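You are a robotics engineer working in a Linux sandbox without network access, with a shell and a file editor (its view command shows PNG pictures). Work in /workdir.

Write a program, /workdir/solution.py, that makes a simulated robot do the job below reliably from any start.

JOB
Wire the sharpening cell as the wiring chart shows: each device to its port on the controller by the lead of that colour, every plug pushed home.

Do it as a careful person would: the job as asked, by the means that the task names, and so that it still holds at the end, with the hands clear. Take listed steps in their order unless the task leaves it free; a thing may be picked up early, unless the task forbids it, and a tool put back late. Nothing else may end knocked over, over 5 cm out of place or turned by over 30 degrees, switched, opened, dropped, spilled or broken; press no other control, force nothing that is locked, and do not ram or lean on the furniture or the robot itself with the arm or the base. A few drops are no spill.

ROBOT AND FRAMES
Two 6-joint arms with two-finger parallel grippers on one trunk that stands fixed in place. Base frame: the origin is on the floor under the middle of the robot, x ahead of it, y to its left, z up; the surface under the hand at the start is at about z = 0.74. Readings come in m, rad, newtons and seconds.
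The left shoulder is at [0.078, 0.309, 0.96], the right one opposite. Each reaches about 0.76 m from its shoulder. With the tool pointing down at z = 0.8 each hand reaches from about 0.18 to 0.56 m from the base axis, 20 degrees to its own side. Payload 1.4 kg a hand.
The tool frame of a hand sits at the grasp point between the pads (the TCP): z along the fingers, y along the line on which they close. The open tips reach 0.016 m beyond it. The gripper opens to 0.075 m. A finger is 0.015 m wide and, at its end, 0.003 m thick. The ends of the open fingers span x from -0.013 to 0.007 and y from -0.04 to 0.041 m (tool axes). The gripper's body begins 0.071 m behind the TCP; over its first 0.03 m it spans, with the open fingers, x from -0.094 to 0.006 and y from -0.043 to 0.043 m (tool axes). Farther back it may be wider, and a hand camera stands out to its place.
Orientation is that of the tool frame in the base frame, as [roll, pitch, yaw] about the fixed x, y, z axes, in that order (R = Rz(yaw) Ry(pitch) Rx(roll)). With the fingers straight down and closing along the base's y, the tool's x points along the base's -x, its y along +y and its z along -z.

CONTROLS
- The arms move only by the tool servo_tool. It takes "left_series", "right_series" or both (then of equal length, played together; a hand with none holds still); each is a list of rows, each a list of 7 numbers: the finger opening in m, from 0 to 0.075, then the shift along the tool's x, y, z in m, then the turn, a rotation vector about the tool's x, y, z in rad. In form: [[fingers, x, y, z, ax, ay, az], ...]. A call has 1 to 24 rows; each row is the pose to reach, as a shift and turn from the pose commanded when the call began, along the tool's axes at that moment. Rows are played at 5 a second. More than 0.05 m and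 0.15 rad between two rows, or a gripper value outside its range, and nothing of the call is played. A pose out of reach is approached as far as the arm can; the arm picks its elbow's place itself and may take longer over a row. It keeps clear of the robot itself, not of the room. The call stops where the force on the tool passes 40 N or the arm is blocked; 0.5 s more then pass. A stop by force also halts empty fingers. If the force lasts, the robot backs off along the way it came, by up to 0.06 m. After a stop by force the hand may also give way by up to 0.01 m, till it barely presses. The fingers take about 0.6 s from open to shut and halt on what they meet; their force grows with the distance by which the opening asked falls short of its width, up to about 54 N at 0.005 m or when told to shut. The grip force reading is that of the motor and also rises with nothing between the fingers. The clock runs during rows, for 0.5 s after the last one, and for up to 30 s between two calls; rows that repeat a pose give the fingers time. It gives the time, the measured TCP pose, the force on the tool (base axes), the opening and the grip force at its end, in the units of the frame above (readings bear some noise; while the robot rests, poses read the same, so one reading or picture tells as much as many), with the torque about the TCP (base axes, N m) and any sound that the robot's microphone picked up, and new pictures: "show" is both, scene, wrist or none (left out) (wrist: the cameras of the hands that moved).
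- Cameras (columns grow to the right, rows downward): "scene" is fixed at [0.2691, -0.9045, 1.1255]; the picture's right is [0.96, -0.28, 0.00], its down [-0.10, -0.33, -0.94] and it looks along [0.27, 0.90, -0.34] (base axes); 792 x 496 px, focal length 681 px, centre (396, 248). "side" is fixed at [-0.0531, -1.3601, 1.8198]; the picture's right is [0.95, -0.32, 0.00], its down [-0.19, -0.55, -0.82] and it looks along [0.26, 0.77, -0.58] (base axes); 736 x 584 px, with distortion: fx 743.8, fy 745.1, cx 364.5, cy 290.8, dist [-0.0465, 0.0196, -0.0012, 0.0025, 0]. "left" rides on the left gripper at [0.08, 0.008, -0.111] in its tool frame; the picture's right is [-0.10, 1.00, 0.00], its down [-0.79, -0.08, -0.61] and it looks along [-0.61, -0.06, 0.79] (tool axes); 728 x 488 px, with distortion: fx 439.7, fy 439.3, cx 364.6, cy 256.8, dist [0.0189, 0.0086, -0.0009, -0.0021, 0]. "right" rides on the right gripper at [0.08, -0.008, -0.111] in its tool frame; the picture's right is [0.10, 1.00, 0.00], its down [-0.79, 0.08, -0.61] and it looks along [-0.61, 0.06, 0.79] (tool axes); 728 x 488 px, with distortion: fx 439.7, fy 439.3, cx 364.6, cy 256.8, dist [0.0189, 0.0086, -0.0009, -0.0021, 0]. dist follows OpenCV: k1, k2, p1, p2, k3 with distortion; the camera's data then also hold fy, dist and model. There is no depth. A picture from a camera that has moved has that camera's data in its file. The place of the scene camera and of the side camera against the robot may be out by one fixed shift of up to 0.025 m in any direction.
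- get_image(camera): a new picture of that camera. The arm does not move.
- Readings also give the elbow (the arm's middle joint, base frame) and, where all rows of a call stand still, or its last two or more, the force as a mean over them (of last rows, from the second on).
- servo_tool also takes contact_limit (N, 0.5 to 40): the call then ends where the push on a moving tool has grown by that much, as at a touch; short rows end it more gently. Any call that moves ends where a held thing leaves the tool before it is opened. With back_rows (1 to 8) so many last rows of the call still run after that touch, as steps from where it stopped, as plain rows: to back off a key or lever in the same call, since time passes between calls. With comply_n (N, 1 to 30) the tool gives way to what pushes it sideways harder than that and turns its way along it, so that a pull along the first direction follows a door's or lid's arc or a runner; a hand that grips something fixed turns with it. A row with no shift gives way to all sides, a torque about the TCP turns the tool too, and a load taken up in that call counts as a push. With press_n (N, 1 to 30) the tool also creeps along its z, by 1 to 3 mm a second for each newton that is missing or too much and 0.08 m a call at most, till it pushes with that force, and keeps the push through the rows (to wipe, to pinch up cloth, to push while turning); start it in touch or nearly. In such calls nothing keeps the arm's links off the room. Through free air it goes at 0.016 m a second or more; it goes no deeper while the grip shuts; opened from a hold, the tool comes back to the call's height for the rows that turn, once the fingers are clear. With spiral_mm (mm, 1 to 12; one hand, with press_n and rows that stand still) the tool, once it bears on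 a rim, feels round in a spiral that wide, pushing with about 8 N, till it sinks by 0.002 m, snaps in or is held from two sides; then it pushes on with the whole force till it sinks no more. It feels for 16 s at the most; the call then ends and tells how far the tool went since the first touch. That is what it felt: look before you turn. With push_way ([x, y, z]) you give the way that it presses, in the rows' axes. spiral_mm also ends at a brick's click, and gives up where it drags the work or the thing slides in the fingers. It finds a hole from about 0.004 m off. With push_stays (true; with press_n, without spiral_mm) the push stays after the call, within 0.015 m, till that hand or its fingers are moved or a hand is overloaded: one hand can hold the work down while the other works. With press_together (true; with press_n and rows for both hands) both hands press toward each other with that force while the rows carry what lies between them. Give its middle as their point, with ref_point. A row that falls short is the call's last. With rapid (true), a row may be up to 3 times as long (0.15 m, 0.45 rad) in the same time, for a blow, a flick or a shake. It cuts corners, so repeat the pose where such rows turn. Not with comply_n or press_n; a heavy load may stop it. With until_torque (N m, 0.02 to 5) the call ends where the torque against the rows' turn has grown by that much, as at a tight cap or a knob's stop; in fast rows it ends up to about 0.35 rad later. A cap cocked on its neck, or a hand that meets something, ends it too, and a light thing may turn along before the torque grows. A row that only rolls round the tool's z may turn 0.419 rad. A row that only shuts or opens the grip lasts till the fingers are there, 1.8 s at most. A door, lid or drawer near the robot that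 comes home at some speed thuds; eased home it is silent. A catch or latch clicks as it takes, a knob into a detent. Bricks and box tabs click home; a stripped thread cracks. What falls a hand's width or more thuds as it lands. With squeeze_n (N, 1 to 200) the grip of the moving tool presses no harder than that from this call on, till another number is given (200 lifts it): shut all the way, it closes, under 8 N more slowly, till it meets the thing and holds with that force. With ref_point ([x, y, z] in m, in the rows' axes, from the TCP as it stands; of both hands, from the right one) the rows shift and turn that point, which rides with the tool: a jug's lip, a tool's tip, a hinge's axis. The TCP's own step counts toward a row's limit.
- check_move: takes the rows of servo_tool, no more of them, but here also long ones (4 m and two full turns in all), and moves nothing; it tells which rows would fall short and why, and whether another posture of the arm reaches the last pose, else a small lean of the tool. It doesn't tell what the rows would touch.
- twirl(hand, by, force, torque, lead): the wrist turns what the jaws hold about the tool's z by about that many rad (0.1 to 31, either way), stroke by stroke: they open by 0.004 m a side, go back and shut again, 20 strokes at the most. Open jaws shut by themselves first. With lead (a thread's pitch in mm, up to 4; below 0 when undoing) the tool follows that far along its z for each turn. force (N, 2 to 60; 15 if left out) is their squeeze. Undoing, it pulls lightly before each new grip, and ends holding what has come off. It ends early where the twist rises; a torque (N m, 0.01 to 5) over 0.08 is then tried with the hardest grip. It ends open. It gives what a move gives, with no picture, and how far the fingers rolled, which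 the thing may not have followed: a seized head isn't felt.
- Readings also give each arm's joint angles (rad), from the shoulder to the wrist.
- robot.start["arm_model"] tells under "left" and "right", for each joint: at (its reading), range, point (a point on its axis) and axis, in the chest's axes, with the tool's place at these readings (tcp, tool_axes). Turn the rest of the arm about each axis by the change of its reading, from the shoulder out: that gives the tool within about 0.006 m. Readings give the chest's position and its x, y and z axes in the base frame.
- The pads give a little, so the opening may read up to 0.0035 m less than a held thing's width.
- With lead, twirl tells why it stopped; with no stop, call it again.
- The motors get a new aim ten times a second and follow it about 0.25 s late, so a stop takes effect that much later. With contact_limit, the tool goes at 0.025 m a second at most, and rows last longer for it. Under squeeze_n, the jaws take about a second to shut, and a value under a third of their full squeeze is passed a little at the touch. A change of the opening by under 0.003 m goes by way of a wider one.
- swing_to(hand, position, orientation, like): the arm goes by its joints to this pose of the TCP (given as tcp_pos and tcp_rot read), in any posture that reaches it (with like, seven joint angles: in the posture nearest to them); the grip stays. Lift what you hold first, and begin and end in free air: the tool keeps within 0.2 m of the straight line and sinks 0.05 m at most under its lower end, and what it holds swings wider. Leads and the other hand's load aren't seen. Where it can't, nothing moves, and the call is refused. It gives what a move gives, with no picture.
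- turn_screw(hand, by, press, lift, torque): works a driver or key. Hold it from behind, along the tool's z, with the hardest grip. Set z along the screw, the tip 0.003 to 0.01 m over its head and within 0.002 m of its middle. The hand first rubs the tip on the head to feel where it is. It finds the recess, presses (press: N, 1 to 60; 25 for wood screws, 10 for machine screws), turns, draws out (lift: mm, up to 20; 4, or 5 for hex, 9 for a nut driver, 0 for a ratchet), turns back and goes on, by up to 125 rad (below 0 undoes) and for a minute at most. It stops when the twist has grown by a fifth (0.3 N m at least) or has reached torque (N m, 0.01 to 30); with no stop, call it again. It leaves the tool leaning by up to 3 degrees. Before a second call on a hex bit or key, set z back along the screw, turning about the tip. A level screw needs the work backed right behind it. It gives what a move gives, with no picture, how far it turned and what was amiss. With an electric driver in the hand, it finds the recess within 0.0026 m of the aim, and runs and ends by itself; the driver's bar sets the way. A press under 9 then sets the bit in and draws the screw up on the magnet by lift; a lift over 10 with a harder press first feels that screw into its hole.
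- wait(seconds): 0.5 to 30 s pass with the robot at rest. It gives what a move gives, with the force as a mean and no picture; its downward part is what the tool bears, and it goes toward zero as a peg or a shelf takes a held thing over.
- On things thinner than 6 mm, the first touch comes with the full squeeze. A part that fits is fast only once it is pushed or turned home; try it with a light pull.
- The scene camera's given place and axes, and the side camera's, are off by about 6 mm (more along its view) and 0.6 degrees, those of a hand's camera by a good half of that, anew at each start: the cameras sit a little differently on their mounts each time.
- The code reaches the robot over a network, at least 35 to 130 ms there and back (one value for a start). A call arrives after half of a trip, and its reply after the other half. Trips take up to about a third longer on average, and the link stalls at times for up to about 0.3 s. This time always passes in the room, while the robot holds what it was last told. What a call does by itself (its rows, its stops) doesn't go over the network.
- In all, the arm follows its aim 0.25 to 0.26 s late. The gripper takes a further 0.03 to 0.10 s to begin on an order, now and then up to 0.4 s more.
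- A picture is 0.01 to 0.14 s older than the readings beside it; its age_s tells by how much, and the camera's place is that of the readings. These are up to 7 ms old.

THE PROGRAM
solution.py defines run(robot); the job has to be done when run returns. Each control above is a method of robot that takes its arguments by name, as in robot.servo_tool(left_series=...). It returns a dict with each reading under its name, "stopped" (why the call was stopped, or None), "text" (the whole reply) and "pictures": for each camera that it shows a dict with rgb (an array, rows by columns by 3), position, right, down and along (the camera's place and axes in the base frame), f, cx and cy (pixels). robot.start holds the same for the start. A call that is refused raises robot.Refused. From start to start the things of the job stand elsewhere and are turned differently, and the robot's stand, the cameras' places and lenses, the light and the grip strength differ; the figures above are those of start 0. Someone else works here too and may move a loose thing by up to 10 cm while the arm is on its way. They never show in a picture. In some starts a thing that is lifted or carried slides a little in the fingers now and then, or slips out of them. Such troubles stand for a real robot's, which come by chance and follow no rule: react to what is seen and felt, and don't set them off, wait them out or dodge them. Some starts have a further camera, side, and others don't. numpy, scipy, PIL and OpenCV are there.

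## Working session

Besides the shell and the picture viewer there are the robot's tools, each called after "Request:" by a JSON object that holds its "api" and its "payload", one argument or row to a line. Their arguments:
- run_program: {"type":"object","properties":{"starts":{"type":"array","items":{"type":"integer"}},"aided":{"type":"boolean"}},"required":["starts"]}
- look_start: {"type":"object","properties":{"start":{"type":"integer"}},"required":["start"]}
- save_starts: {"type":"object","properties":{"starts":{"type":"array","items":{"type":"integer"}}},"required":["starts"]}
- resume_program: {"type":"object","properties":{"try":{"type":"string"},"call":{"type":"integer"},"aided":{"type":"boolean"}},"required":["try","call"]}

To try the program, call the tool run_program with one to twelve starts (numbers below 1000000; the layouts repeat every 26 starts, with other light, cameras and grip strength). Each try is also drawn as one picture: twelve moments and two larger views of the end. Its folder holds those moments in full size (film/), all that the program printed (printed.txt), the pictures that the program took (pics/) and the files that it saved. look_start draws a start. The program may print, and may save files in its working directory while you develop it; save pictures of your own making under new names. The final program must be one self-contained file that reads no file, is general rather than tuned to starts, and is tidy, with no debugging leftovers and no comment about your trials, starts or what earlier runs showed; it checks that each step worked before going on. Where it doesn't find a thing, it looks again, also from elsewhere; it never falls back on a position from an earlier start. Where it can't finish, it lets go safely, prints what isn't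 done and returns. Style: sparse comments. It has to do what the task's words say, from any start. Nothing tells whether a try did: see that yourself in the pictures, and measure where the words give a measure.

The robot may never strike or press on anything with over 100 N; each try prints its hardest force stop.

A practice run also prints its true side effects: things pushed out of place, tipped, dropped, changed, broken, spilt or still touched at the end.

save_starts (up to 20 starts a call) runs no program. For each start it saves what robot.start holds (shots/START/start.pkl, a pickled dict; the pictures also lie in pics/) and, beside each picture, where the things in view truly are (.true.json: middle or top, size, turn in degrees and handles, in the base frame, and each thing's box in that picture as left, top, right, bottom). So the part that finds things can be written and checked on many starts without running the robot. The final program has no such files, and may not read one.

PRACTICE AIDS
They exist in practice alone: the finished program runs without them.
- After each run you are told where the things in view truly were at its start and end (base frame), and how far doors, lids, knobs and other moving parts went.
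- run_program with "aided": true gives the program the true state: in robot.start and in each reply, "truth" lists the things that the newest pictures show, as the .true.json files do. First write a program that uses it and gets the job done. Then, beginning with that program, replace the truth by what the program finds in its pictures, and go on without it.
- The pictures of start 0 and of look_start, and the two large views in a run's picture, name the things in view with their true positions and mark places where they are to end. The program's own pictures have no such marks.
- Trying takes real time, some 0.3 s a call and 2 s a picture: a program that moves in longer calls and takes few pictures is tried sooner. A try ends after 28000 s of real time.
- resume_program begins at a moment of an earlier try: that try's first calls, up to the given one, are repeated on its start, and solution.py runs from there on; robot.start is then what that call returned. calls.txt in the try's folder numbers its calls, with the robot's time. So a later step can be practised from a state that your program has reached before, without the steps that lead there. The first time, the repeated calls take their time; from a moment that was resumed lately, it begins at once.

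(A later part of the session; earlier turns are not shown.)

```bash
cd /workdir && cat src/f_plan.py src/x_dev.py
```

```text
FRONT, REAR = 0.002, 0.008
SPREAD, RELEASE, TOWING = 0.012, 0.007, 0.024


def grid(*axes):
    return [a.ravel() for a in np.meshgrid(*axes, indexing='ij')]


def short(value, want):
    return np.maximum(1 - value / want, 0) ** 2


def turn_between(A, B):
    return np.arccos(np.clip(((A[..., :3, :3] * B[..., :3, :3]).sum((-1, -2)) - 1) / 2, -1, 1))


def width_in(colour, H):
    """How wide a plug is between the pads."""
    return 2 * (np.abs(H[..., 1, :2]) @ (np.array(PLUGS[colour][0][:2]) - BEVEL) + BEVEL)


def pin_tip(colour):
    half, pin, _ = PLUGS[colour]
    return EZ * (half[2] + pin)


def effort(arm, q):
    """How near many postures come to the joints' limits and to the arm's full length."""
    margin = arm.chain.margin(q)
    return np.where(margin > 0.04, 3 * short(margin, 0.25) + 3 * short(q[:, 2] - arm.chain.lo[2], 0.6), np.inf)


def strain(arm, T, opening):
    """How awkward it is for an arm to work at each pose, by its joints, the things around and earlier failures."""
    q = arm.postures(T)
    cost = effort(arm, q) + 3 * short(arm.chain.margin(arm.postures(shifted(T, 0.03 * EZ))), 0.1)
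    ok = np.isfinite(cost) & arm.admitted(np.nan_to_num(q))
    balls = hand_balls(arm.side, round(opening, 3))
    want = np.clip(0.004 + 0.15 * (0.016 - balls[:, 2]), 0, 0.018)
    balls = placed(T[ok], balls)
    free = (np.minimum(arm.room.clearance(balls), balls[..., 2] - balls[..., 3] - TABLE) / want)[:, 12:].min(1)
    cost[ok] += np.where(free > 0.2, 6 * short(free, 1), np.inf)
    for other in arm.room.tried:
        cost += 3 * short(turn_between(T, other) + 30 * np.linalg.norm(T[:, :3, 3] - other[:3, 3], axis=1), 1.2)
    return np.where(ok, cost, np.inf), q


def seated(cal, socket, colour, yaw):
    return frame(turns(EZ, yaw) @ DOWN, cal.socket(socket) + [0, 0, PLUGS[colour][0][2]])


def insertion(arm, socket, colour, grips):
    """For each grip: how awkward it is at best to put the plug in a socket, and the plug's pose when home."""
    k, yaw = grid(np.arange(len(grips)), np.array([-90, 90] if colour == 'blue' else range(0, 360, 10)) * DEG)
    P, H = seated(arm.cal, socket, colour, yaw), grips[k]
    T = P @ inv(H)
    cost, q = strain(arm, T, 0.013 + RELEASE)
    phi = np.arctan2(H[:, 0, 2], H[:, 2, 2])
    cost[(np.abs(phi - 22 * DEG) > 28 * DEG) | (((PAD - H[:, :3, 3]) * H[:, :3, 2]).sum(1) > 0.003)] = np.inf
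    ok = np.flatnonzero(np.isfinite(cost))
    for force, price in ((11, np.inf), (15, 4), (20, 1)) if len(ok) else ():
        aims = arm.bent(q[ok], apply(H[ok], pin_tip(colour)), force)
        cost[ok[~arm.admitted(aims) | (arm.chain.margin(aims) < 0.01)]] += price
    cost += ((phi - 22 * DEG) / 0.26) ** 2 + 0.5 * np.nan_to_num(q[:, 4] - np.pi / 2) ** 2 + 0.3 * (1 + T[:, 0, 0])
    if arm.room.bow is not None:
        cost += 1.5 * (1 - P[:, :3, :3] @ arm.room.bow[0] @ arm.room.bow[1])
    best = cost.reshape(len(grips), -1).argmin(1) + np.searchsorted(k, np.arange(len(grips)))
    return cost[best], P[best]


def rear_grips(colour):
    """The grips from which a plug can be pushed home, and what speaks against each."""
    phi, psi, depth = grid(np.arange(10, 41, 5) * DEG, np.arange(4) * np.pi / 2, (REAR, REAR - 0.002))
    return held(phi, psi, depth - PLUGS[colour][0][2]), 500 * (REAR - depth)


def front_grips(colour):
    """The grips that leave a plug's rear free for the other hand, and what speaks against each."""
    phi, psi = grid(np.array([105, 120, -165, -150, -135, -120, -105, -90]) * DEG, np.arange(4) * np.pi / 2)
    return held(phi, psi, PLUGS[colour][0][2] - FRONT), end_on(phi)


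def end_on(phi):
    """The cost of holding a plug so that the hand's camera looks along it."""
    return 1.5 * np.cos(phi + 33 * DEG) ** 6


def picking(arm, plug, colour, front):
    """The best way for an arm to take a loose plug by its front or its rear: cost, tool pose and opening.

    The fingers may stand a little askew to the plug, as it turns when they shut.
    """
    half, P = PLUGS[colour][0], plug.pose
    phi, psi, skew = grid(np.arange(-175, 181, 5) * DEG, np.arange(24) * 15 * DEG, np.arange(-2, 3) * 13 * DEG)
    if front:
        cost = np.where(phi > 0, np.maximum(118 - phi / DEG, 0) / 10, np.hypot(1, np.maximum(phi / DEG + 77, 0) / 8)) ** 2
    else:
        cost = (np.maximum(phi / DEG - 108, 0) / 11) ** 2 + (np.maximum(-76 - phi / DEG, 0) / 6) ** 2
        cost += np.where((np.abs(phi / DEG - 25) < 16) & (np.abs(np.sin(2 * psi)) < 0.1), 0, 3.5)
    R = P[:3, :3] @ turns(-EZ, psi) @ turns(EX, skew) @ turns(-EY, phi)
    keep = (R[:, 2, 2] < -0.5) & (np.abs(R[:, 2, 1]) < 0.42) & (cost < 14)
    if not keep.any():
        return np.inf, None, None
    cost, phi, psi, skew, R = (a[keep] for a in (cost, phi, psi, skew, R))
    T = frame(R, apply(P, EZ * (half[2] - FRONT if front else 0.006 - half[2])) - R @ PAD)
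    opening = width_in(colour, inv(T) @ P) + SPREAD + 0.016 * np.abs(skew)

    def fingers(xs, outward, z):
        x, way, out = grid(xs, (-1, 1), outward)
        y = way * (opening[:, None] / 2 + out)
        return apply(T, np.stack(np.broadcast_arrays(x, y, z), -1))

    lift = np.maximum(arm.room.level(P[:3, 3]) + 0.0005 - fingers((-0.003, 0.006), (0.002,), 0.016)[..., 2].min(1), 0)
    T = shifted(T, np.outer(lift, EZ))
    cost += (strain(arm, T, 2 * half[1] + SPREAD)[0] + end_on(phi) + (lift / 0.004) ** 2 + np.where(lift > 0.007, np.inf, 0)
             + 1.5 * np.sin(2 * psi) ** 2 + (skew / 0.27) ** 2 + (R[:, 2, 1] / 0.28) ** 2
             + (np.arcsin(R[:, 2, 0]) + 10 * DEG) ** 2 / 0.8 ** 2
             + 3 * blocked(P[:3, 3] + 0 * T[:, :3, 3], apply(T, arm.cal.mounts[arm.hand][:3, 3]), arm.room.blocks(), 0.0)
             + 12 * clutter(plug, colour, fingers((-0.005, 0, 0.005), (-0.004, -0.001, 0.002), 0.013)))
    best = cost.argmin()
    return cost[best], T[best], opening[best]


def free_places(middle, others):
    """Places on the table at which a plug is easy to pick up, and what speaks against each."""
    dx, dy = grid((-0.11, 0.14, 0.17, 0.2), np.arange(-4, 5) * 0.035)
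    places = np.c_[middle[0] + dx, middle[1] + dy, TABLE + 0 * dx]
    cost = 7 * np.linalg.norm(places[:, :2] - [0.45, 0], axis=1) + 2 * (dx < 0) + 5 * (places[:, 0] < 0.27)
    if len(others):
        cost += 4 * short(cKDTree(others).query(places)[0], 0.07)
    return places, cost


def towing(arm, cable, others, plug):
    """The best way for an arm to take a lead by its cable, near the plug: the cost and the tool's pose."""
    tree, places, yaws, costs = cKDTree(cable), [], [], []
    for point in cable[::len(cable) // 120 + 1]:
        near = cable[tree.query_ball_point(point, 0.016)]
        spread, axes = np.linalg.eigh(np.cov(near.T, bias=True))
        place = near[np.linalg.norm(near - point, axis=1) < 0.008].mean(0)
        places.append(place)
        yaws.append(np.arctan2(axes[1, 2], axes[0, 2]))
        costs.append(6 * spread[1] / (spread[2] + 1e-9) + 100 * short(spread[2], 0.006 ** 2) + (axes[2, 2] / 0.5) ** 2
                     + ((norm(place - plug) - 0.04) / 0.06) ** 2
                     + (0 if arm.room.anchor is None else 100 * short(norm(place - arm.room.anchor), 0.12)))
    k, turn, lean = grid(np.arange(len(places)), np.array([-20, 0, 20, 160, 180, 200]) * DEG, np.arange(-2, 4) * 12 * DEG)
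    R = attitude(np.array(yaws)[k] + turn, lean)
    T = frame(R, np.array(places)[k] - R @ [0.001, 0, 0.005])
    tips = apply(T, np.c_[tuple(grid((-0.003, 0.006), (-0.5 * TOWING, 0, 0.5 * TOWING), 0.016))])
    floor = np.array([arm.room.level(place) for place in places])[k]
    lift = np.maximum(floor - 0.0015 - tips[..., 2].min(1), 0)
    T, tips = shifted(T, np.outer(lift, EZ)), tips + np.outer(lift, EZ)[:, None]
    beside = arm.room.clearance(np.insert(tips + 0.012 * EZ, 3, 0, axis=2)).min(1)
    cost = (np.array(costs)[k] + strain(arm, T, TOWING)[0] + 3 * np.sin(turn) ** 2 + 2 * lean ** 2
            + 30 * short(beside, 0.009))
    if len(others):
        cost += 12 * short(cKDTree(others).query(np.concatenate([tips, tips + 0.02 * EZ], 1))[0].min(1), 0.012)
    return cost.min(), T[cost.argmin()]


def crowding(giver, H, taker, grips, colour):
    """For each grip of the taker: how tight it is between the two hands while the plug changes hands."""
    cost = []
    for G in grips:
        worst = np.inf
        for open_giver, open_taker, back_giver, back_taker in ((0, 0, 0, 0), (0, 0.5, 0, 0), (0, 1, 0, 0), (0, 1, 0, 0.01),
                                                               (0, 1, 0, 0.025), (1, 0, 0, 0), (1, 0, 0.012, 0)):
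            a = hand_balls(giver.side, round(width_in(colour, H) + open_giver * SPREAD, 4), True)
            b = hand_balls(taker.side, round(width_in(colour, G) + open_taker * SPREAD, 4), True)
            want = 0.004 + 0.07 * (0.032 - a[:, 2, None] - b[:, 2])
            worst = min(worst, (gaps(placed(backed(np.eye(4), back_giver), a),
                                     placed(backed(H @ inv(G), back_taker), b)) / want).min())
        cost.append(8 * short(worst, 1) + 2 * (G[1, :3] @ H[1, :3]) ** 2 if worst > 0.1 else np.inf)
    return np.array(cost)


def meeting(giver, taker, grips, costs, homes, spot, anchor, shun):
    """Where two hands best meet to pass a plug: the cost, the plug's pose and the taker's grip.

    homes are the plug's later poses by each grip, spot is where the plug had best be, anchor is a point
    that its cable passes, and shun holds poses of the plug that did not work.
    """
    rng = np.random.default_rng(len(shun))
    usable = np.flatnonzero(np.isfinite(costs) & (costs < costs.min() + 4))
    if not len(usable):
        return np.inf, None, None
    k = rng.choice(usable, 16000)
    P = frame(Rot.random(len(k), random_state=rng).as_matrix(),
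              rng.uniform([0.33, -0.2, 0.89], [0.52, 0.2, 0.97], (len(k), 3)))
    for spread in (0.25, 0.12, 0.06, 0):
        poses = P @ inv(giver.plug), P @ inv(grips[k])
        qa, qb = giver.postures(poses[0]), taker.postures(poses[1])
        cost = costs[k] + effort(giver, qa) + 2 * effort(taker, qb)
        ok = np.flatnonzero(np.isfinite(cost))
        for arm, T in zip((giver, taker), poses):
            ok = ok[arm.chain.margin(arm.postures(backed(T[ok], 0.05))) > 0.05][:1500]
        if not len(ok):
            return np.inf, None, None
        P, k, cost, across = P[ok], k[ok], cost[ok], poses[1][ok, :3, 0]
        a, b = giver.lumps(qa[ok])[1], taker.lumps(qb[ok])[1]
        both, d = np.concatenate([a, b], 1), gaps(a, b)
        free = np.minimum(giver.room.clearance(both).min(1),
                          np.minimum(d[:, 6:].min((1, 2)), d[..., 6:].min((1, 2))) - 0.015)
        span = np.linalg.norm(anchor - apply(P, TAIL), axis=1)
        bend = (anchor - apply(P, TAIL)) / span[:, None]
        cost += (8 * short(free, 0.05) + np.where(free < 0.015, np.inf, 0)
                 + 3 * short((both[..., 2] - both[..., 3]).min(1) - TOP, 0.13)
                 + ((P[:, :3, 3] - spot) ** 2).sum(1) / 0.15 ** 2
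                 + np.maximum(span - 0.2, 0) ** 2 / (0.05 if giver.room.anchor is None else 0.03) ** 2
                 + 0.5 * (1 + (bend * P[:, :3, 2]).sum(1)) + 0.5 * (1 + ((bend - 0.5 * EZ) * across).sum(1))
                 + 0.15 * turn_between(P, giver.T @ giver.plug) ** 2)
        if homes is not None:
            cost += 0.15 * turn_between(P, homes[k]) ** 2
        for Q in shun:
            cost += 4 * short(turn_between(P, Q) + 5 * np.linalg.norm(P[:, :3, 3] - Q[:3, 3], axis=1), 1.2)
        best = np.argsort(cost)[:30]
        if spread:
            again = np.tile(best, 30)
            noise = rng.normal(size=(len(again), 6)) * spread * (np.arange(len(again)) >= len(best))[:, None]
            P = frame(Rot.from_rotvec(noise[:, :3]).as_matrix() @ P[again, :3, :3], P[again, :3, 3] + 0.1 * noise[:, 3:])
            k = k[again]
    return cost[best[0]], P[best[0]], grips[k[best[0]]]


def viewpoint(arm, targets, distance, shun=(), slant=0.0):
    """A pose from which the hand camera sees some places clear of the fingers, after its cost.

    slant is the wanted angle from the vertical; shun holds lines of sight to differ from.
    """
    yaw, lean, side = grid(np.arange(-90, 91, 15) * DEG, np.arange(-15, 46, 7.5) * DEG, np.arange(-2, 3) * 12 * DEG)
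    mount, R = arm.cal.mount(arm.hand), attitude(yaw, lean, side)
    ray = R @ mount[:3, :3] @ unit([0, -0.3, 1])
    T = frame(R, np.mean(targets, axis=0) - distance * ray - R @ mount[:3, 3])
    T = shifted(T, -ray * (np.maximum(0.925 - T[:, 2, 3], 0) / np.maximum(-ray[:, 2], 0.3))[:, None])
    q = arm.postures(T)
    cost = 0.4 * effort(arm, q) + 2 * (np.arccos(-ray[:, 2]) - slant) ** 2 + 0.3 * side ** 2 + 0.1 * yaw ** 2
    for other in shun:
        cost += 5 * short(np.linalg.norm(ray - other, axis=1), 0.6)
    ok = np.isfinite(cost)
    if ok.any():
        cameras = T[ok] @ mount
        seen = apply(inv(cameras), targets)
        x, y = np.abs(seen[..., 0] / seen[..., 2]), seen[..., 1] / seen[..., 2]
        hidden = np.clip(np.max([x - 0.68, -0.47 - y, y + 0.2 - 1.2 * x, y - 0.2], axis=0) / 0.1, 0, 1)
        sight = targets + np.linspace(0.1, 0.6, 7)[:, None, None, None] * (cameras[:, None, :3, 3] - targets)
        hidden = np.maximum(hidden, short(np.maximum(arm.room.clearance(np.insert(sight, 3, 0, axis=3)).min(0), 0), 0.015))
        cost[ok] += 5 * hidden.mean(1) + np.where(arm.clearance(q[ok], alone=True) > 0.02, 0, np.inf)
    return cost.min(), T[cost.argmin()]
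import pickle, time, sys, traceback
TIMES={}
np.set_printoptions(precision=3,suppress=True,linewidth=200)
NUM=[0]; LOG=[]
def show(v): return (255*np.clip(v.rgb*.75,0,1)**.8).astype(np.uint8)
def fmt(a):
    if isinstance(a,(float,np.floating)): return '%.4g'%a if abs(a)<.1 else '%.2f'%a
    if isinstance(a,np.ndarray) and a.dtype.kind=='f': return '('+' '.join(('%.3f' if np.abs(a).max()<1.001 else '%.1f')%x for x in a.ravel())+')'
    return str(a)
def say(*a):
    t=CALLS[0] if 'CALLS' in globals() else 0
    with open('log.txt','a') as f: f.write('%4d '%t+' '.join(fmt(x) for x in a)+'\n')
def gripinfo(H):
    phi,s=grip_of(H); R=turns(-EY,phi)@H[:3,:3]; off=(PAD-H[:3,3])@np.cross(EY,H[:3,2])
    return '[phi %.1f psi %.0f s %.1f off %.1f y %.1f]'%(phi/DEG,np.arctan2(R[1,0],R[0,0])/DEG,s*1e3,off*1e3,H[1,3]*1e3)
def draw_plug(im,v,colour,C,col=(255,0,255)):
    half,pin,_=PLUGS[colour]
    p,n,rad=plug_outline(v,colour,C); P=apply(C,p); uv=v.pixels(P)+n*(rad*v.f[0]/P[:,2])[:,None]
    for u in np.vstack([uv,v.pixels(apply(C,[[0,0,half[2]+pin]]))]):
        if v.inside(u,1): im[int(round(u[1])),int(round(u[0]))]=col
    return im
def crop(im,u,r=90,k=2):
    return cv2.resize(cv2.getRectSubPix(im,(2*r,2*r),(float(round(u[0]))+.5,float(round(u[1]))+.5)),None,fx=k,fy=k,interpolation=cv2.INTER_NEAREST)
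def put(n,im): cv2.imwrite(n+'.jpg',im[...,::-1],[1,93])
def dump(tag,views,colour,Cs=None,marks=()):
    n='d%04d_%s'%(CALLS[0],tag)
    with open('views.pkl','ab') as f: pickle.dump((tag,colour,Cs,[{k:getattr(v,k,None) for k in ('call','hand','T','tool','mount','fitted','q','way','hands')} for v in (views if isinstance(views,list) else [views])]),f)
    if Cs is not None:
        im=show(views)
        for C in Cs:
            try: draw_plug(im,views,colour,C)
            except Exception: pass
        return put(n,im)
    o=[]
    for v in views if isinstance(views,list) else [views]:
        im=show(v)
        try:
            draw_plug(im,v,colour,v.fitted)
            for m in marks:
                u=np.round(v.project(m)).astype(int)
                if v.inside(u,1): im[u[1],u[0]]=(0,255,255)
            o.append(crop(im,np.clip(v.pixels(v.fitted[:3,3]),90,v.size-90)))
        except Exception: o.append(cv2.resize(im,(360,360)))
    put(n,np.hstack(o))
VERBOSE=[0]; TRUTH=[None]; CALLS=[0]
def truthof(view,P,colour):
    T=TRUTH[0]
    if not T: return ''
    T=[t for t in (T['things'] if isinstance(T,dict) else T) if t['name']==colour+' plug']
    if not T: return ''
    half,pin,_=PLUGS[colour]; c=apply(P,[0,0,pin/2-.005])
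    t=min(T,key=lambda t:norm(t['centre']-c))
    return 'TRUE %s tilt %s yaw %s'%(fmt((c-t['centre'])*1e3),t.get('tilt'),t.get('yaw'))
def truths(colour):
    T=TRUTH[0]
    if not T: return ''
    return 'TRUE '+' '.join('%s t%s y%s z%s'%(t['centre'],t.get('tilt'),t.get('yaw'),t.get('foot_top_z')) for t in (T['things'] if isinstance(T,dict) else T) if t['name']==colour+' plug')
T0=time.time()
class Spy:
    def __init__(s,robot): s.r=robot; s.start=robot.start; s.Refused=robot.Refused
    def __getattr__(s,n):
        def f(**k):
            t0=time.time()
            try: r=getattr(s.r,n)(**k)
            except s.Refused as e: say('   ! REFUSED',n,str(e)[:150]); raise
            CALLS[0]+=1; TIMES[n]=round(TIMES.get(n,0)+time.time()-t0,1); TIMES['cpu']=round(time.process_time()); TIMES['sim']=r.get('time_s'); TIMES['wall']=round(time.time()-T0)
            if r.get('truth'): TRUTH[0]=r['truth']
            ex={a[:22]:str(b)[:110] for a,b in r.items() if 'out of reach' in a or 'sound' in a or 'heard' in a or 'micro' in a}
            if ex or r.get('stopped'): say('   !',n,r.get('stopped'),ex)
            return r
        return f
def job_save(job,name=None,**kw):
    rs=[a.robot for a in job.arms]
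    for a in job.arms: a.robot=None; a.reply={k:v for k,v in a.reply.items() if k!='pictures'}
    d=lambda o:{k:v for k,v in o.__dict__.items()}
    S=dict(cal={k:v for k,v in d(job.cal).items() if k!='chains'},chains={h:d(c) for h,c in job.cal.chains.items()},room=dict(tried=job.room.tried,anchor=job.room.anchor,bow=job.room.bow,plugged={k:tuple(v) for k,v in job.room.plugged.items()}),
        arms=[{k:v for k,v in d(a).items() if k not in('chain','cal','room','other')} for a in job.arms],job={k:v for k,v in d(job).items() if k not in('cal','room','arms','robot')},calls=CALLS[0],kw=kw)
    pickle.dump(S,open(name or 's%04d.pkl'%CALLS[0],'wb'))
    for a,r in zip(job.arms,rs): a.robot=r
def job_load(robot,name):
    S=pickle.load(open(name,'rb'))
    def mk(C,d): o=C.__new__(C); o.__dict__.update(d); return o
    job=mk(Job,S['job']); job.robot=robot; job.cal=mk(Calibration,S['cal']); job.cal.chains={h:mk(Chain,c) for h,c in S['chains'].items()}
    job.room=mk(Room,{'anchor':None,'bow':None,**S['room']}); job.room.cal=job.cal; job.room.plugged={k:Seat(*v) for k,v in job.room.plugged.items()}; job.arms=[mk(Arm,a) for a in S['arms']]
    for a,b in zip(job.arms,job.arms[::-1]): a.robot,a.chain,a.cal,a.room,a.other=robot,job.cal.chains[a.hand],job.cal,job.room,b
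    CALLS[0]=S['calls']; return job,S['kw']
```

```bash
cd /workdir && cat src/b_vision.py src/g_find.py
```

```text
TABLE, TOP = 0.74, 0.77
HUES = {'red': (0, 20), 'yellow': (46, 20), 'green': (132, 38), 'blue': (220, 28)}
# Half sizes of the body (thickness, width, length), and the pin's length and half width.
PLUGS = {'red': ((0.0065, 0.0065, 0.0135), 0.009, 0.00275), 'yellow': ((0.0065, 0.0065, 0.0135), 0.014, 0.00175),
         'green': ((0.0065, 0.0065, 0.0135), 0.014, 0.00175), 'blue': ((0.005, 0.0085, 0.013), 0.01, 0.006)}
BEVEL = 0.0018
# Distances behind the body, and the radius of the cable's boot there.
BOOT = [(0.002, 0.0039), (0.004, 0.0036), (0.006, 0.0033), (0.008, 0.003)]
FINGERTIPS = np.array([[0.006, -0.039, 0.0152], [0.006, 0.039, 0.0152]])
THIN, FAT = 0.5, 0.6
CORNERS = np.array([[i, j, k] for i in (-1, 1) for j in (-1, 1) for k in (-1, 1)], float)


def disc(size):
    size = int(size) | 1
    return cv2.getStructuringElement(cv2.MORPH_ELLIPSE, (size, size))


def sample(image, uv):
    return map_coordinates(image, np.moveaxis(uv, -1, 0)[::-1], np.float32, order=1, mode='nearest')


def blocked(points, eye, blocks, margin):
    """Which points have one of the blocks, widened by a margin, between them and the eye."""
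    ray = eye - points + 1e-9
    hit = np.zeros(points.shape[:-1], bool)
    for x0, x1, y0, y1, top in blocks:
        a, b = (np.array([x0, y0, 0]) - margin - points) / ray, (np.array([x1, y1, top]) + margin - points) / ray
        hit |= np.maximum(np.minimum(a, b).max(-1), 0) < np.minimum(np.maximum(a, b).min(-1), 1)
    return hit


def segment_distance(p, a, b):
    s = np.clip((p - a) @ (b - a) / ((b - a) @ (b - a) + 1e-12), 0, 1)
    return np.linalg.norm(p - a - s[:, None] * (b - a), axis=1)


class View:
    """An undistorted, white-balanced picture; T is the camera's pose."""

    def __init__(self, picture):
        self.f = np.array([picture['f'], picture.get('fy', picture['f'])], float)
        self.c = np.array([picture['cx'], picture['cy']], float)
        self.T = frame(squared(np.c_[picture['right'], picture['down'], picture['along']]), picture['position'])
        rgb = np.ascontiguousarray(picture['rgb'])
        self.size = np.array(rgb.shape[1::-1])
        if picture.get('dist') is not None:
            K = np.array([[self.f[0], 0, self.c[0]], [0, self.f[1], self.c[1]], [0, 0, 1]])
            maps = cv2.initUndistortRectifyMap(K, np.array(picture['dist'], float), None, K,
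                                               rgb.shape[1::-1], cv2.CV_32FC1)
            rgb = cv2.remap(rgb, *maps, cv2.INTER_CUBIC, borderMode=cv2.BORDER_REPLICATE)
        rgb = cv2.GaussianBlur(rgb.astype(np.float32), (0, 0), 0.6) + 2
        few = rgb[::4, ::4].reshape(-1, 3)
        light = few[few.sum(1) >= np.percentile(few.sum(1), 60)]
        warm = light[:, 0] / light[:, 2]
        self.rgb = rgb / np.median(light[warm >= np.percentile(warm, 40)], axis=0).astype(np.float32)
        self.grey = self.rgb.mean(2)
        self.hue, self.sat, self.val = cv2.split(cv2.cvtColor(self.rgb, cv2.COLOR_RGB2HSV))
        chroma = self.sat * self.val
        self.vivid = (self.sat > 0.48) & (chroma > 0.09)
        # Highlights are paler, and count where a vivid rim borders on them.
        self.vivid |= (self.sat > 0.28) & (chroma > 0.22) & (cv2.dilate(self.vivid.astype(np.uint8), disc(41)) > 0)
        self.masks = {}
        self.hands, self.blocks = np.zeros((0, 4)), np.zeros((0, 5))

    def pixels(self, points):
        return points[..., :2] / np.maximum(points[..., 2:], 1e-3) * self.f + self.c

    def project(self, points):
        return self.pixels(apply(inv(self.T), points))

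    def inside(self, uv, border=0):
        return np.all((uv >= border) & (uv <= self.size - 1 - border), axis=-1)

    def rays(self, uv):
        uv = np.asarray(uv, float)
        return np.concatenate([(uv - self.c) / self.f, np.ones(uv.shape[:-1] + (1,))], -1) @ self.T[:3, :3].T

    def on_level(self, uv, z):
        rays = self.rays(uv)
        return self.T[:3, 3] + rays * (z - self.T[2, 3]) / np.minimum(rays[..., 2:], -1e-3)

    def scale(self, point):
        return self.f[0] / max(apply(inv(self.T), point)[2], 0.02)

    def covered(self, points):
        """Which points, given in the camera's frame, the hands or the boxes may cover."""
        distance = np.linalg.norm(points, axis=1, keepdims=True)
        along = points / distance @ self.hands[:, :3].T
        beside = (self.hands[:, :3] ** 2).sum(1) - along ** 2
        radius = self.hands[:, 3]
        return (((beside < radius ** 2) & (along > radius) & (along < distance + 0.5 * radius)).any(1)
                | blocked(apply(self.T, points), self.T[:3, 3], self.blocks, 0.001))

    def tint(self, colour):
        """How much of each pixel has that colour, from 0 to 1."""
        if colour not in self.masks:
            hue, span = HUES[colour]
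            chroma = self.sat * self.val * (np.abs((self.hue - hue + 180) % 360 - 180) < span)
            near = cv2.dilate(chroma * self.vivid, disc(5))
            self.masks[colour] = np.where(near > 0, np.minimum(chroma / (near + 1e-6), 1), 0).astype(np.float32)
        return self.masks[colour]

    def foreign(self, colour):
        """The pixels on or beside things of the other colours."""
        if ('not', colour) not in self.masks:
            others = self.vivid & (self.tint(colour) < 0.1)
            self.masks['not', colour] = cv2.dilate(others.astype(np.float32), disc(5))
        return self.masks['not', colour]

    def marks(self):
        """Dark marks on the level of the box tops: pixel, place, length, width, fullness and direction."""
        ground = cv2.morphologyEx(self.grey, cv2.MORPH_CLOSE, np.ones((29, 29), np.uint8))
        dark = 1 - self.grey / ground
        mask = (dark > 0.33) & (dark > 0.55 * cv2.dilate(dark, disc(7))) & (ground > 0.25)
        count, labels, stats, _ = cv2.connectedComponentsWithStats(mask.astype(np.uint8))
        found = []
        for i in range(1, count):
            x, y, w, h, area = stats[i]
            if not 5 <= area <= 1500 or not self.inside(np.array([[x, y], [x + w, y + h]]), 2).all():
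                continue
            v, u = np.nonzero(labels[y:y + h, x:x + w] == i)
            u, v = u + x, v + y
            if self.sat[v, u].mean() > 0.55 and self.val[v, u].mean() > 0.2:
                continue
            places = self.on_level(np.c_[u, v], TOP)[:, :2]
            weight = np.abs(self.rays(np.c_[u, v])[:, 2]) ** -3
            middle = np.average(places, axis=0, weights=weight * dark[v, u])
            spread, axes = np.linalg.eigh(np.cov(places.T))
            width, length = np.sqrt(12 * np.maximum(spread, 1e-9))
            patch = weight.sum() * (self.T[2, 3] - TOP) ** 2 / self.f.prod()
            found.append([*self.project([*middle, TOP]), *middle, length, width, patch / (length * width),
                          abs(axes[0, 1])])
        return np.array(found).reshape(-1, 8)


def outline_field(view, colour, centre, reach):
    """Signed distance (px, positive outside) to the colour's outline around a pixel."""
    lo = np.clip(np.floor(centre - reach), 0, view.size - 8).astype(int)
    hi = np.clip(np.ceil(centre + reach), lo + 8, view.size).astype(int)
    zoom = 3
    tint = cv2.resize(view.tint(colour)[lo[1]:hi[1], lo[0]:hi[0]], None, fx=zoom, fy=zoom,
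                      interpolation=cv2.INTER_LINEAR)
    mask = (tint > 0.5).astype(np.uint8)
    outside = np.minimum(cv2.distanceTransform(1 - mask, cv2.DIST_L2, 5), 500)
    within = np.minimum(cv2.distanceTransform(mask, cv2.DIST_L2, 5), 500)
    field = cv2.GaussianBlur(np.where(mask, 0.5 - within, outside - 0.5).astype(np.float32) / zoom, (0, 0), 1.5)
    return lambda uv: sample(field, (uv - lo + 0.5) * zoom - 0.5)


def plug_outline(view, colour, C):
    """The silhouette of a plug at C in the camera: points in the plug, outward normals, and radii round the points."""
    half, pin, pin_half = PLUGS[colour]
    corners = CORNERS * (np.array(half) - BEVEL)
    uv = view.pixels(apply(C, corners))
    hull = cv2.convexHull(uv.astype(np.float32), returnPoints=False).ravel()
    scale = view.f[0] / max(C[2, 3], 0.02)
    sides = np.roll(uv[hull], -1, axis=0) - uv[hull]
    angles = np.arctan2(-sides[:, 0], sides[:, 1])
    rows = []
    for a, b, side, angle, before in zip(hull, np.roll(hull, -1), sides, angles, np.roll(angles, 1)):
        count, bend = int(np.ceil(norm(side) / scale / 0.0013)), (angle - before) % (2 * np.pi)
        rows += [[*corners[a] + (corners[b] - corners[a]) * (k + 0.5) / count, angle, BEVEL] for k in range(count)]
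        rows += [[*corners[a], before + bend * share, 0.95 * BEVEL] for share in (0.2, 0.5, 0.8) if 0.6 < bend < 3]
    body = len(rows)
    ends = view.pixels(apply(C, np.outer([-half[2] - 0.012, -half[2], half[2], half[2] + pin], EZ)))
    along = np.arctan2(*(ends[2] - ends[1])[::-1])
    rows = np.array(rows + [[0, 0, -half[2] - behind, along + way * np.pi / 2, radius]
                            for behind, radius in BOOT for way in (-1, 1)])
    points, normals, radii = rows[:, :3], np.c_[np.cos(rows[:, 3]), np.sin(rows[:, 3])], rows[:, 4]
    at = view.pixels(apply(C, points)) + normals * (radii * scale)[:, None]
    keep = segment_distance(at, ends[0], ends[1]) > 0.0042 * scale
    keep[body:] = ((at[body:, None] - uv[hull]) * np.c_[np.cos(angles), np.sin(angles)]).sum(2).max(1) > 0.003 * scale
    if C[:3, 2] @ (C[:3, 3] + C[:3, 2] * half[2]) < 0:
        keep &= segment_distance(at, ends[2], ends[3]) > (pin_half + 0.0006) * scale
    return points[keep], normals[keep], radii[keep]


def aligned(view, colour, P, reach):
    """Shifts a plug's pose across the line of sight to where the picture has the most of its outline."""
    C = inv(view.T) @ P
    points, normals, radii = plug_outline(view, colour, C)
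    scale = view.scale(P[:3, 3])
    steps = np.arange(-reach, reach, 0.0007)
    shifts = np.stack(np.meshgrid(steps, steps), -1).reshape(-1, 1, 2)
    uv = view.pixels(apply(C, points)) + (normals * radii[:, None] + shifts) * scale
    inner, outer = (sample(view.tint(colour), uv + normals * out * scale) for out in (-0.001, 0.001))
    best = ((inner - outer).mean(1) - 0.04 * np.linalg.norm(shifts[:, 0], axis=1) / reach).argmax()
    return shifted(P, view.T[:3, :2] @ shifts[best, 0])


def fit_plug(views, colour, T0, sigma, cameras=None, loose=0.004):
    """Fits the plug's pose (z toward the pin, y across its width) to its outlines.

    sigma is the allowed spread of shift and turn along the axes of the frame that T0 is given in;
    the cameras after the first may be out of place by loose, and each outline may be a little fat or thin.
    Returns the pose, the share of the outline that agrees, and the share that is seen to disagree.
    """
    cameras = [inv(c) for c in (cameras or [v.T for v in views])]
    fields = []
    for view, cam in zip(views, cameras):
        p = apply(cam, T0[:3, 3])
        fields.append(outline_field(view, colour, view.pixels(p), 0.045 * view.f[0] / max(p[2], 0.05)))
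    sigma = np.r_[sigma, [1e-6] * 3, FAT, ([loose] * 3 + [FAT]) * (len(views) - 1)]
    x = np.zeros(len(sigma))
    agree = disagree = 0.0
    for slack in (0.004, 0.004, 0.003, 0.003, 0.002, 0.002, 0.001, 0.001, 0.0006, 0.0006, 0.0005, 0.0005):
        T = frame(rot(x[3:6]) @ T0[:3, :3], T0[:3, 3] + x[:3])
        H, g, good, bad = np.diag(sigma ** -2.0), x / sigma ** 2, [], []
        for k, (view, cam, field) in enumerate(zip(views, cameras, fields)):
            at = np.r_[:6, 6 + 4 * k:10 + 4 * k]
            C = cam @ shifted(T, x[at[6:9]])
            points, normals, radii = plug_outline(view, colour, C)
            if len(points) < 4:
                return T, 0.0, 1.0
            P = apply(C, points)
            scale = view.f[0] / np.maximum(P[:, 2], 0.02)
            uv = view.pixels(P) + normals * (radii * scale + x[at[9]] - THIN)[:, None]
            r = field(uv)
            slope = np.c_[field(uv + [1, 0]) - field(uv - [1, 0]), field(uv + [0, 1]) - field(uv - [0, 1])] / 2
            facing = (slope * normals).sum(1)
            screened = (sample(view.val, uv - normals) < 0.3) | (sample(view.foreign(colour), uv - normals) > 0.5)
            hidden = (~view.inside(uv, 1) | (r > 1.0) & screened
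                      | (r > -1.0) & view.covered(P + np.insert(normals, 2, 0, axis=1) * radii[:, None]))
            weight = ~hidden * (facing > 0.3) / (1 + (r / np.maximum(slack * scale, 0.8)) ** 2)
            dP = np.c_[normals, -(normals * P[:, :2]).sum(1) / P[:, 2]] * scale[:, None] @ cam[:3, :3]
            J = np.c_[dP, np.cross(points @ T[:3, :3].T, dP), dP, np.ones(len(r))]
            H[np.ix_(at, at)] += J.T @ (J * weight[:, None])
            g[at] += J.T @ (weight * r)
            close = np.abs(r) < np.maximum(0.0007 * scale, 1.1)
            good.append(close & ~hidden)
            bad.append(~close & ~hidden)
            view.fitted = C
            view.fat, view.res = x[at[9]], (points, normals, r, weight)  #D
        step = np.linalg.solve(H, -g)
        x += step / max(1.0, norm(step[:3]) / 0.008, norm(step[3:6]) / 0.3)
        agree, disagree = np.concatenate(good).mean(), np.concatenate(bad).mean()
    return frame(rot(x[3:6]) @ T0[:3, :3], T0[:3, 3] + x[:3]), float(agree), float(disagree)


def fingertips(grey, expected):
    """Pixels of the two open fingers' tips, or None where they do not stand out."""
    found = []
    for uv in expected:
        x, y = np.round(uv).astype(int) - 40
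        patch = cv2.resize(grey[y:y + 90, x:x + 80], None, fx=4, fy=4, interpolation=cv2.INTER_LINEAR)
        ground, finger = np.median(patch[:60]), np.percentile(patch[-60:], 8)
        if ground < 1.8 * finger:
            return None
        _, labels = cv2.connectedComponents((patch < (ground + finger) / 2).astype(np.uint8))
        v, u = np.nonzero(labels == labels[-20, np.argmin(patch[-20])])
        end = v < v.min() + 12
        if v.min() < 8 or np.ptp(u[end]) > 64:
            return None
        found.append([x + (u[end].mean() + 0.5) / 4 - 0.5, y + v.min() / 4 - 0.5])
    return np.array(found)

LAMP = np.array([[0.058 + 0.023 * np.cos(a), -0.2 + 0.023 * np.sin(a), z]
                 for a in np.arange(12) * np.pi / 6 for z in (0.785, 0.872)])
# A loose plug: its pose, and pairs of a picture and the plug's pose in that picture's camera.
Plug = namedtuple('Plug', 'pose sights')


def lead_mask(view, colour, room):
    """The pixels of a lead's colour over the table, without the lamp and the lead's seated plugs."""
    mask = (view.tint(colour) > 0.5).astype(np.uint8)
    plugs = [CORNERS * [0.011, 0.011, 0.019] + [0, SOCKETS[name], TOP + 0.019]
             for name, seat in room.plugged.items() if seat.colour == colour]
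    for body in [LAMP] * (colour != 'blue') + plugs:
        points = apply(inv(view.T) @ room.cal.row, body)
        if points[:, 2].min() > 0.02:
            cv2.fillConvexPoly(mask, cv2.convexHull(np.round(view.pixels(points)).astype(np.int32)), 0)
    v, u = np.nonzero(mask)
    x, y, _ = view.on_level(np.c_[u, v], TABLE).T
    mask[v, u] = (0.1 < x) & (x < room.cal.place[0] + 0.42) & (np.abs(y) < 0.7)
    return mask


def overlaps(view, room):
    """The pairs of colours in which a picture shows the first lead lying across the second."""
    masks = {colour: cv2.morphologyEx(lead_mask(view, colour, room), cv2.MORPH_OPEN, np.ones((2, 2))) for colour in PLUGS}
    found = set()
    for upper, lower in permutations(masks, 2):
        _, _, stats, ends = cv2.connectedComponentsWithStats(cv2.dilate(masks[upper], disc(9)) & masks[lower])
        for a, b in combinations(ends[1:][stats[1:, 4] >= 4], 2):
            line = np.linspace(a, b, 11)
            if norm(a - b) < 32 and sample(masks[upper].astype(np.float32), line[4:7]).min() > 0.6:
                found.add((upper, lower))
    return found


def blobs(view, colour, room):
    """The pixels at which something of a lead's colour is as thick as a plug's body."""
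    mask = lead_mask(view, colour, room)
    depth = cv2.distanceTransform(mask, cv2.DIST_L2, 5)
    v, u = np.nonzero(mask)
    thick = np.zeros(mask.shape, np.float32)
    thick[v, u] = (depth[v, u] - 0.5) * apply(inv(view.T), view.on_level(np.c_[u, v], TABLE + 0.006))[:, 2] / view.f[0]
    count, labels = cv2.connectedComponents((thick > 0.0036).astype(np.uint8))
    found = []
    for i in range(1, count):
        v, u = np.nonzero(labels == i)
        weight = thick[v, u] - 0.0035
        if len(u) >= 8 and 0.0044 < thick[v, u].max() < 0.016:
            found.append((weight.sum() / view.scale(view.on_level([u[0], v[0]], TABLE)) ** 2,
                          np.average(np.c_[u, v], axis=0, weights=weight)))
    return [uv for _, uv in sorted(found, key=lambda blob: -blob[0])[:4]]


def crossing_point(a, uv_a, b, uv_b):
    """Where the rays through two pixels of two pictures come closest, by how much they miss, and their angle."""
    ray_a, ray_b = unit(a.rays(uv_a)), unit(b.rays(uv_b))
    normal = np.cross(ray_a, ray_b)
    depth, _, miss = np.linalg.lstsq(np.c_[ray_a, -ray_b, unit(normal)], b.T[:3, 3] - a.T[:3, 3], rcond=None)[0]
    return a.T[:3, 3] + depth * ray_a, abs(miss), norm(normal)


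def cable_at_rear(view, colour, C):
    """How much more of the colour continues behind a plug's body than ahead of it, from -1 to 1."""
    half = PLUGS[colour][0]
    tint = np.maximum(cv2.dilate(view.tint(colour), disc(3)), 0.5 * view.foreign(colour))
    outline = cv2.convexHull(view.pixels(apply(C, CORNERS * half)).astype(np.float32))
    seen = []
    for way in (-1, 1):
        uv = view.pixels(apply(C, np.outer(way * (half[2] + np.arange(0.002, 0.02, 0.0015)), EZ)))
        uv = uv[[cv2.pointPolygonTest(outline, (float(u), float(v)), True) < -2 for u, v in uv]][:6]
        seen.append(sample(tint, uv).mean() if len(uv) else 0.0)
    return float(seen[0] - seen[1])


def pointing(yaw, dip, roll=0.0):
    return turns(EZ, yaw) @ turns(EY, np.pi / 2 + dip) @ turns(EZ, roll)


def fit_loose(views, pixels, colour, centre, guess=None):
    """How well a plug fits that two pictures show at these pixels, and that plug."""
    half = PLUGS[colour][0]
    yaw, dip = grid(np.arange(24) * 15 * DEG, np.array([-50, -25, 0, 20, 40, 60, 80]) * DEG)
    along = np.r_[-half[2] - np.array([0.011, 0.007, 0.003]), np.linspace(-1, 1, 4) * (half[2] - 0.004)]
    inset = np.r_[0.001, 0.0015, 0.002, [0.004] * 4]
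    spines = centre + along[:, None] * pointing(yaw, dip)[:, None, :, 2]
    misfit = 0.002 * np.abs(dip)
    for view, uv in zip(views, pixels):
        scale = view.scale(centre)
        field = outline_field(view, colour, uv, 0.04 * scale)
        outside = field(view.project(spines.reshape(-1, 3)) + uv - view.project(centre)).reshape(len(yaw), -1) / scale
        misfit += np.clip(outside + inset, 0, 0.005).sum(1)
    starts = [] if guess is None else [guess]
    for k in np.argsort(misfit)[:25]:
        R = pointing(yaw[k], dip[k])
        if len(starts) < 3 and all(R[:, 2] @ other[:, 2] < 0.8 for other in starts):
            starts.append(R)
    shifts = [view.rays(uv) - view.rays(view.project(centre)) for view, uv in zip(views, pixels)]
    cameras = [shifted(view.T, -shift * view.f[0] / view.scale(centre)) for view, shift in zip(views, shifts)]

    def fit(P):
        P, agree, disagree = fit_plug(views, colour, P, [0.006] * 3 + [0.3] * 3, cameras, 0.003)
        rear = max(cable_at_rear(view, colour, view.fitted) for view in views)
        flat = np.exp(-(P[2, 2] ** 2 + min(P[2, 1] ** 2, P[2, 0] ** 2 + (colour == 'blue'))) / 0.15 ** 2)
        return (agree - 0.6 * disagree + 0.5 * (min(rear, 0.6) - 0.6) + 0.03 * flat,
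                Plug(P, [(view, view.fitted) for view in views]))

    score, plug = max((fit(frame(R, centre)) for R in starts), key=lambda option: option[0])
    rolls = np.array([45, 90, 135] if colour == 'blue' else [30, 60]) * DEG
    rolled = [fit(plug.pose @ frame(turns(EZ, roll), np.zeros(3))) for roll in rolls if score < 0.95]
    return max([(score, plug)] + rolled, key=lambda option: option[0])


def resting(plug, colour, room):
    """Lays a plug's pose flat if it nearly is, and on what is under it if it nearly touches that."""
    (half, pin, pin_half), P = PLUGS[colour], plug.pose
    yaw, dip = np.arctan2(P[1, 2], P[0, 2]), -np.arcsin(P[2, 2])
    if dip > 45 * DEG:
        return plug
    R = pointing(yaw, dip).T @ P[:3, :3]
    roll = np.arctan2(R[1, 0], R[0, 0])
    square = np.round(roll / (np.pi / 2)) * np.pi / 2
    P = frame(pointing(yaw, dip * (abs(dip) > 4 * DEG), roll if abs(roll - square) > 10 * DEG else square), P[:3, 3])
    lowest = min(apply(P, CORNERS * (np.array(half) - BEVEL))[:, 2].min() - BEVEL,
                 apply(P, EZ * (half[2] + pin))[2] - min(pin_half, 0.002))
    above = lowest - room.level(P[:3, 3])
    ray = P[:3, 3] - plug.sights[0][0].T[:3, 3]
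    return plug._replace(pose=shifted(P, -above * ray / ray[2]) if -0.015 < above < 0.008 else P)


def find_plugs(views, colour, room, known):
    """Adds to the known plugs those that the last picture and an earlier one both show.

    Returns the places of what looks like a plug but is not yet known.
    """
    def is_new(view, uv, within):
        return all(norm(uv - view.project(plug.pose[:3, 3])) > within * view.scale(plug.pose[:3, 3]) for plug in known)

    def open_blobs(view):
        return [uv for uv in view.blobs if is_new(view, uv, 0.016)]

    last = views[-1]
    last.blobs = blobs(last, colour, room)
    found = []
    for uv in open_blobs(last):
        pairs = [(*crossing_point(last, uv, view, other), view, other) for view in views[:-1] for other in open_blobs(view)]
        pairs = [pair for pair in pairs if pair[1] < 0.01 and pair[2] > 0.22 and TABLE - 0.025 < pair[0][2] < 0.88]
        for centre, _, _, view, other in sorted(pairs, key=lambda pair: pair[1] - 0.01 * pair[2])[:2]:
            found.append(fit_loose([last, view], [uv, other], colour, centre))
            if found[-1][0] > 0.8:
                break
    for score, plug in sorted(found, key=lambda option: -option[0]):
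        say('  fit', score, plug.pose[:3, 3], plug.pose[:3, 2], plug.pose[2, :2])  #D
        if score > 0.45 and is_new(last, last.project(plug.pose[:3, 3]), 0.012):
            known.append(resting(plug, colour, room))
    return [view.on_level(uv, TABLE + 0.01) for view in views[::-1] for uv in open_blobs(view)]


def find_again(view, plug, colour, room):
    """Fits a known plug anew in a closer picture; None if it is not there any more."""
    place = plug.pose[:3, 3]
    miss, uv = cheapest([(norm(uv - view.project(place)), uv) for uv in blobs(view, colour, room)] + [(np.inf, None)])
    if miss > 0.025 * view.scale(place):
        return None
    ray = unit(place - view.T[:3, 3])
    earlier, C = min(plug.sights, key=lambda sight: unit(place - sight[0].T[:3, 3]) @ ray)
    score, found = fit_loose([view, earlier], [uv, earlier.pixels(C[:3, 3])], colour, view.on_level(uv, place[2]),
                             plug.pose[:3, :3])
    say('  again', score, found.pose[:3, 3], found.pose[:3, 2], found.pose[2, :2])  #D
    return resting(found, colour, room) if score > 0.45 else None


def cable_end(view, colour, room, origin):
    """A place just beyond the farthest piece of a lead that a picture shows, in a list; empty if it shows none."""
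    v, u = np.nonzero(cv2.morphologyEx(lead_mask(view, colour, room), cv2.MORPH_OPEN, np.ones((3, 3))))
    if len(u) < 60:
        return []
    end = max(view.on_level(np.c_[u, v], TABLE)[::5], key=lambda place: norm(place - origin))
    return [end + 0.03 * unit((end - origin) * [1, 1, 0])]


def lead_points(views, colour, room, centre):
    """The points round a centre at which three or more pictures show a lead, and none shows that it is not there."""
    steps = np.arange(-0.18, 0.18, 0.004)
    points = np.c_[tuple(grid(centre[0] + steps, centre[1] + steps, np.arange(TABLE + 0.002, 0.88, 0.004)))]

    def near(view, mask, within):
        P = apply(inv(view.T), points)
        away = sample(cv2.distanceTransform(1 - mask.astype(np.uint8), cv2.DIST_L2, 5), view.pixels(P))
        return away < within * view.f[0] / np.maximum(P[:, 2], 0.05), view.inside(view.pixels(P))

    points = points[sum(np.logical_and(*near(view, lead_mask(view, colour, room), 0.0025)) for view in views) >= 3]
    for view in views:
        vivid, inside = near(view, view.vivid, 0.004)
        points = points[vivid | ~inside | view.covered(apply(inv(view.T), points))]
    return points


def stands(view, socket, room):
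    """Whether a picture shows a plug upright in its socket."""
    seat = room.plugged[socket]
    home = seated(room.cal, socket, *seat)
    P, agree, disagree = fit_plug([view], seat.colour, home, [0.004, 0.004, 0.001, 0.12, 0.12, 0.3])
    say('stands', socket, (P - home)[:3, 3] * 1e3, 'tilt', np.arccos(-P[2, 2]) / DEG, agree, disagree, truthof(view, P, seat.colour))  #D
    return agree - 0.6 * disagree > 0.45 and -P[2, 2] > np.cos(11 * DEG) and apart(P, home)[0] < 0.012


def clutter(plug, colour, points):
    """For many sets of points near a loose plug: the share at which the pictures show a cable or another plug."""
    local = apply(inv(plug.pose), points.reshape(-1, 3))
    maybe, seen = np.ones(len(local)), np.zeros(len(local))
    for view, C in plug.sights:
        body = np.zeros(view.sat.shape, np.uint8)
        outline = view.pixels(apply(C, CORNERS * (np.array(PLUGS[colour][0]) + 0.0008)))
        cv2.fillConvexPoly(body, cv2.convexHull(np.round(outline).astype(np.int32)), 1)
        uv = view.pixels(apply(C, local))
        hidden = np.maximum(sample(body, uv), ~view.inside(uv))
        filled = sample(view.vivid.astype(np.float32), uv) * (1 - hidden)
        maybe, seen = maybe * np.maximum(filled, hidden), np.maximum(seen, filled)
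    return (maybe * seen).reshape(points.shape[:-1]).mean(-1)
```

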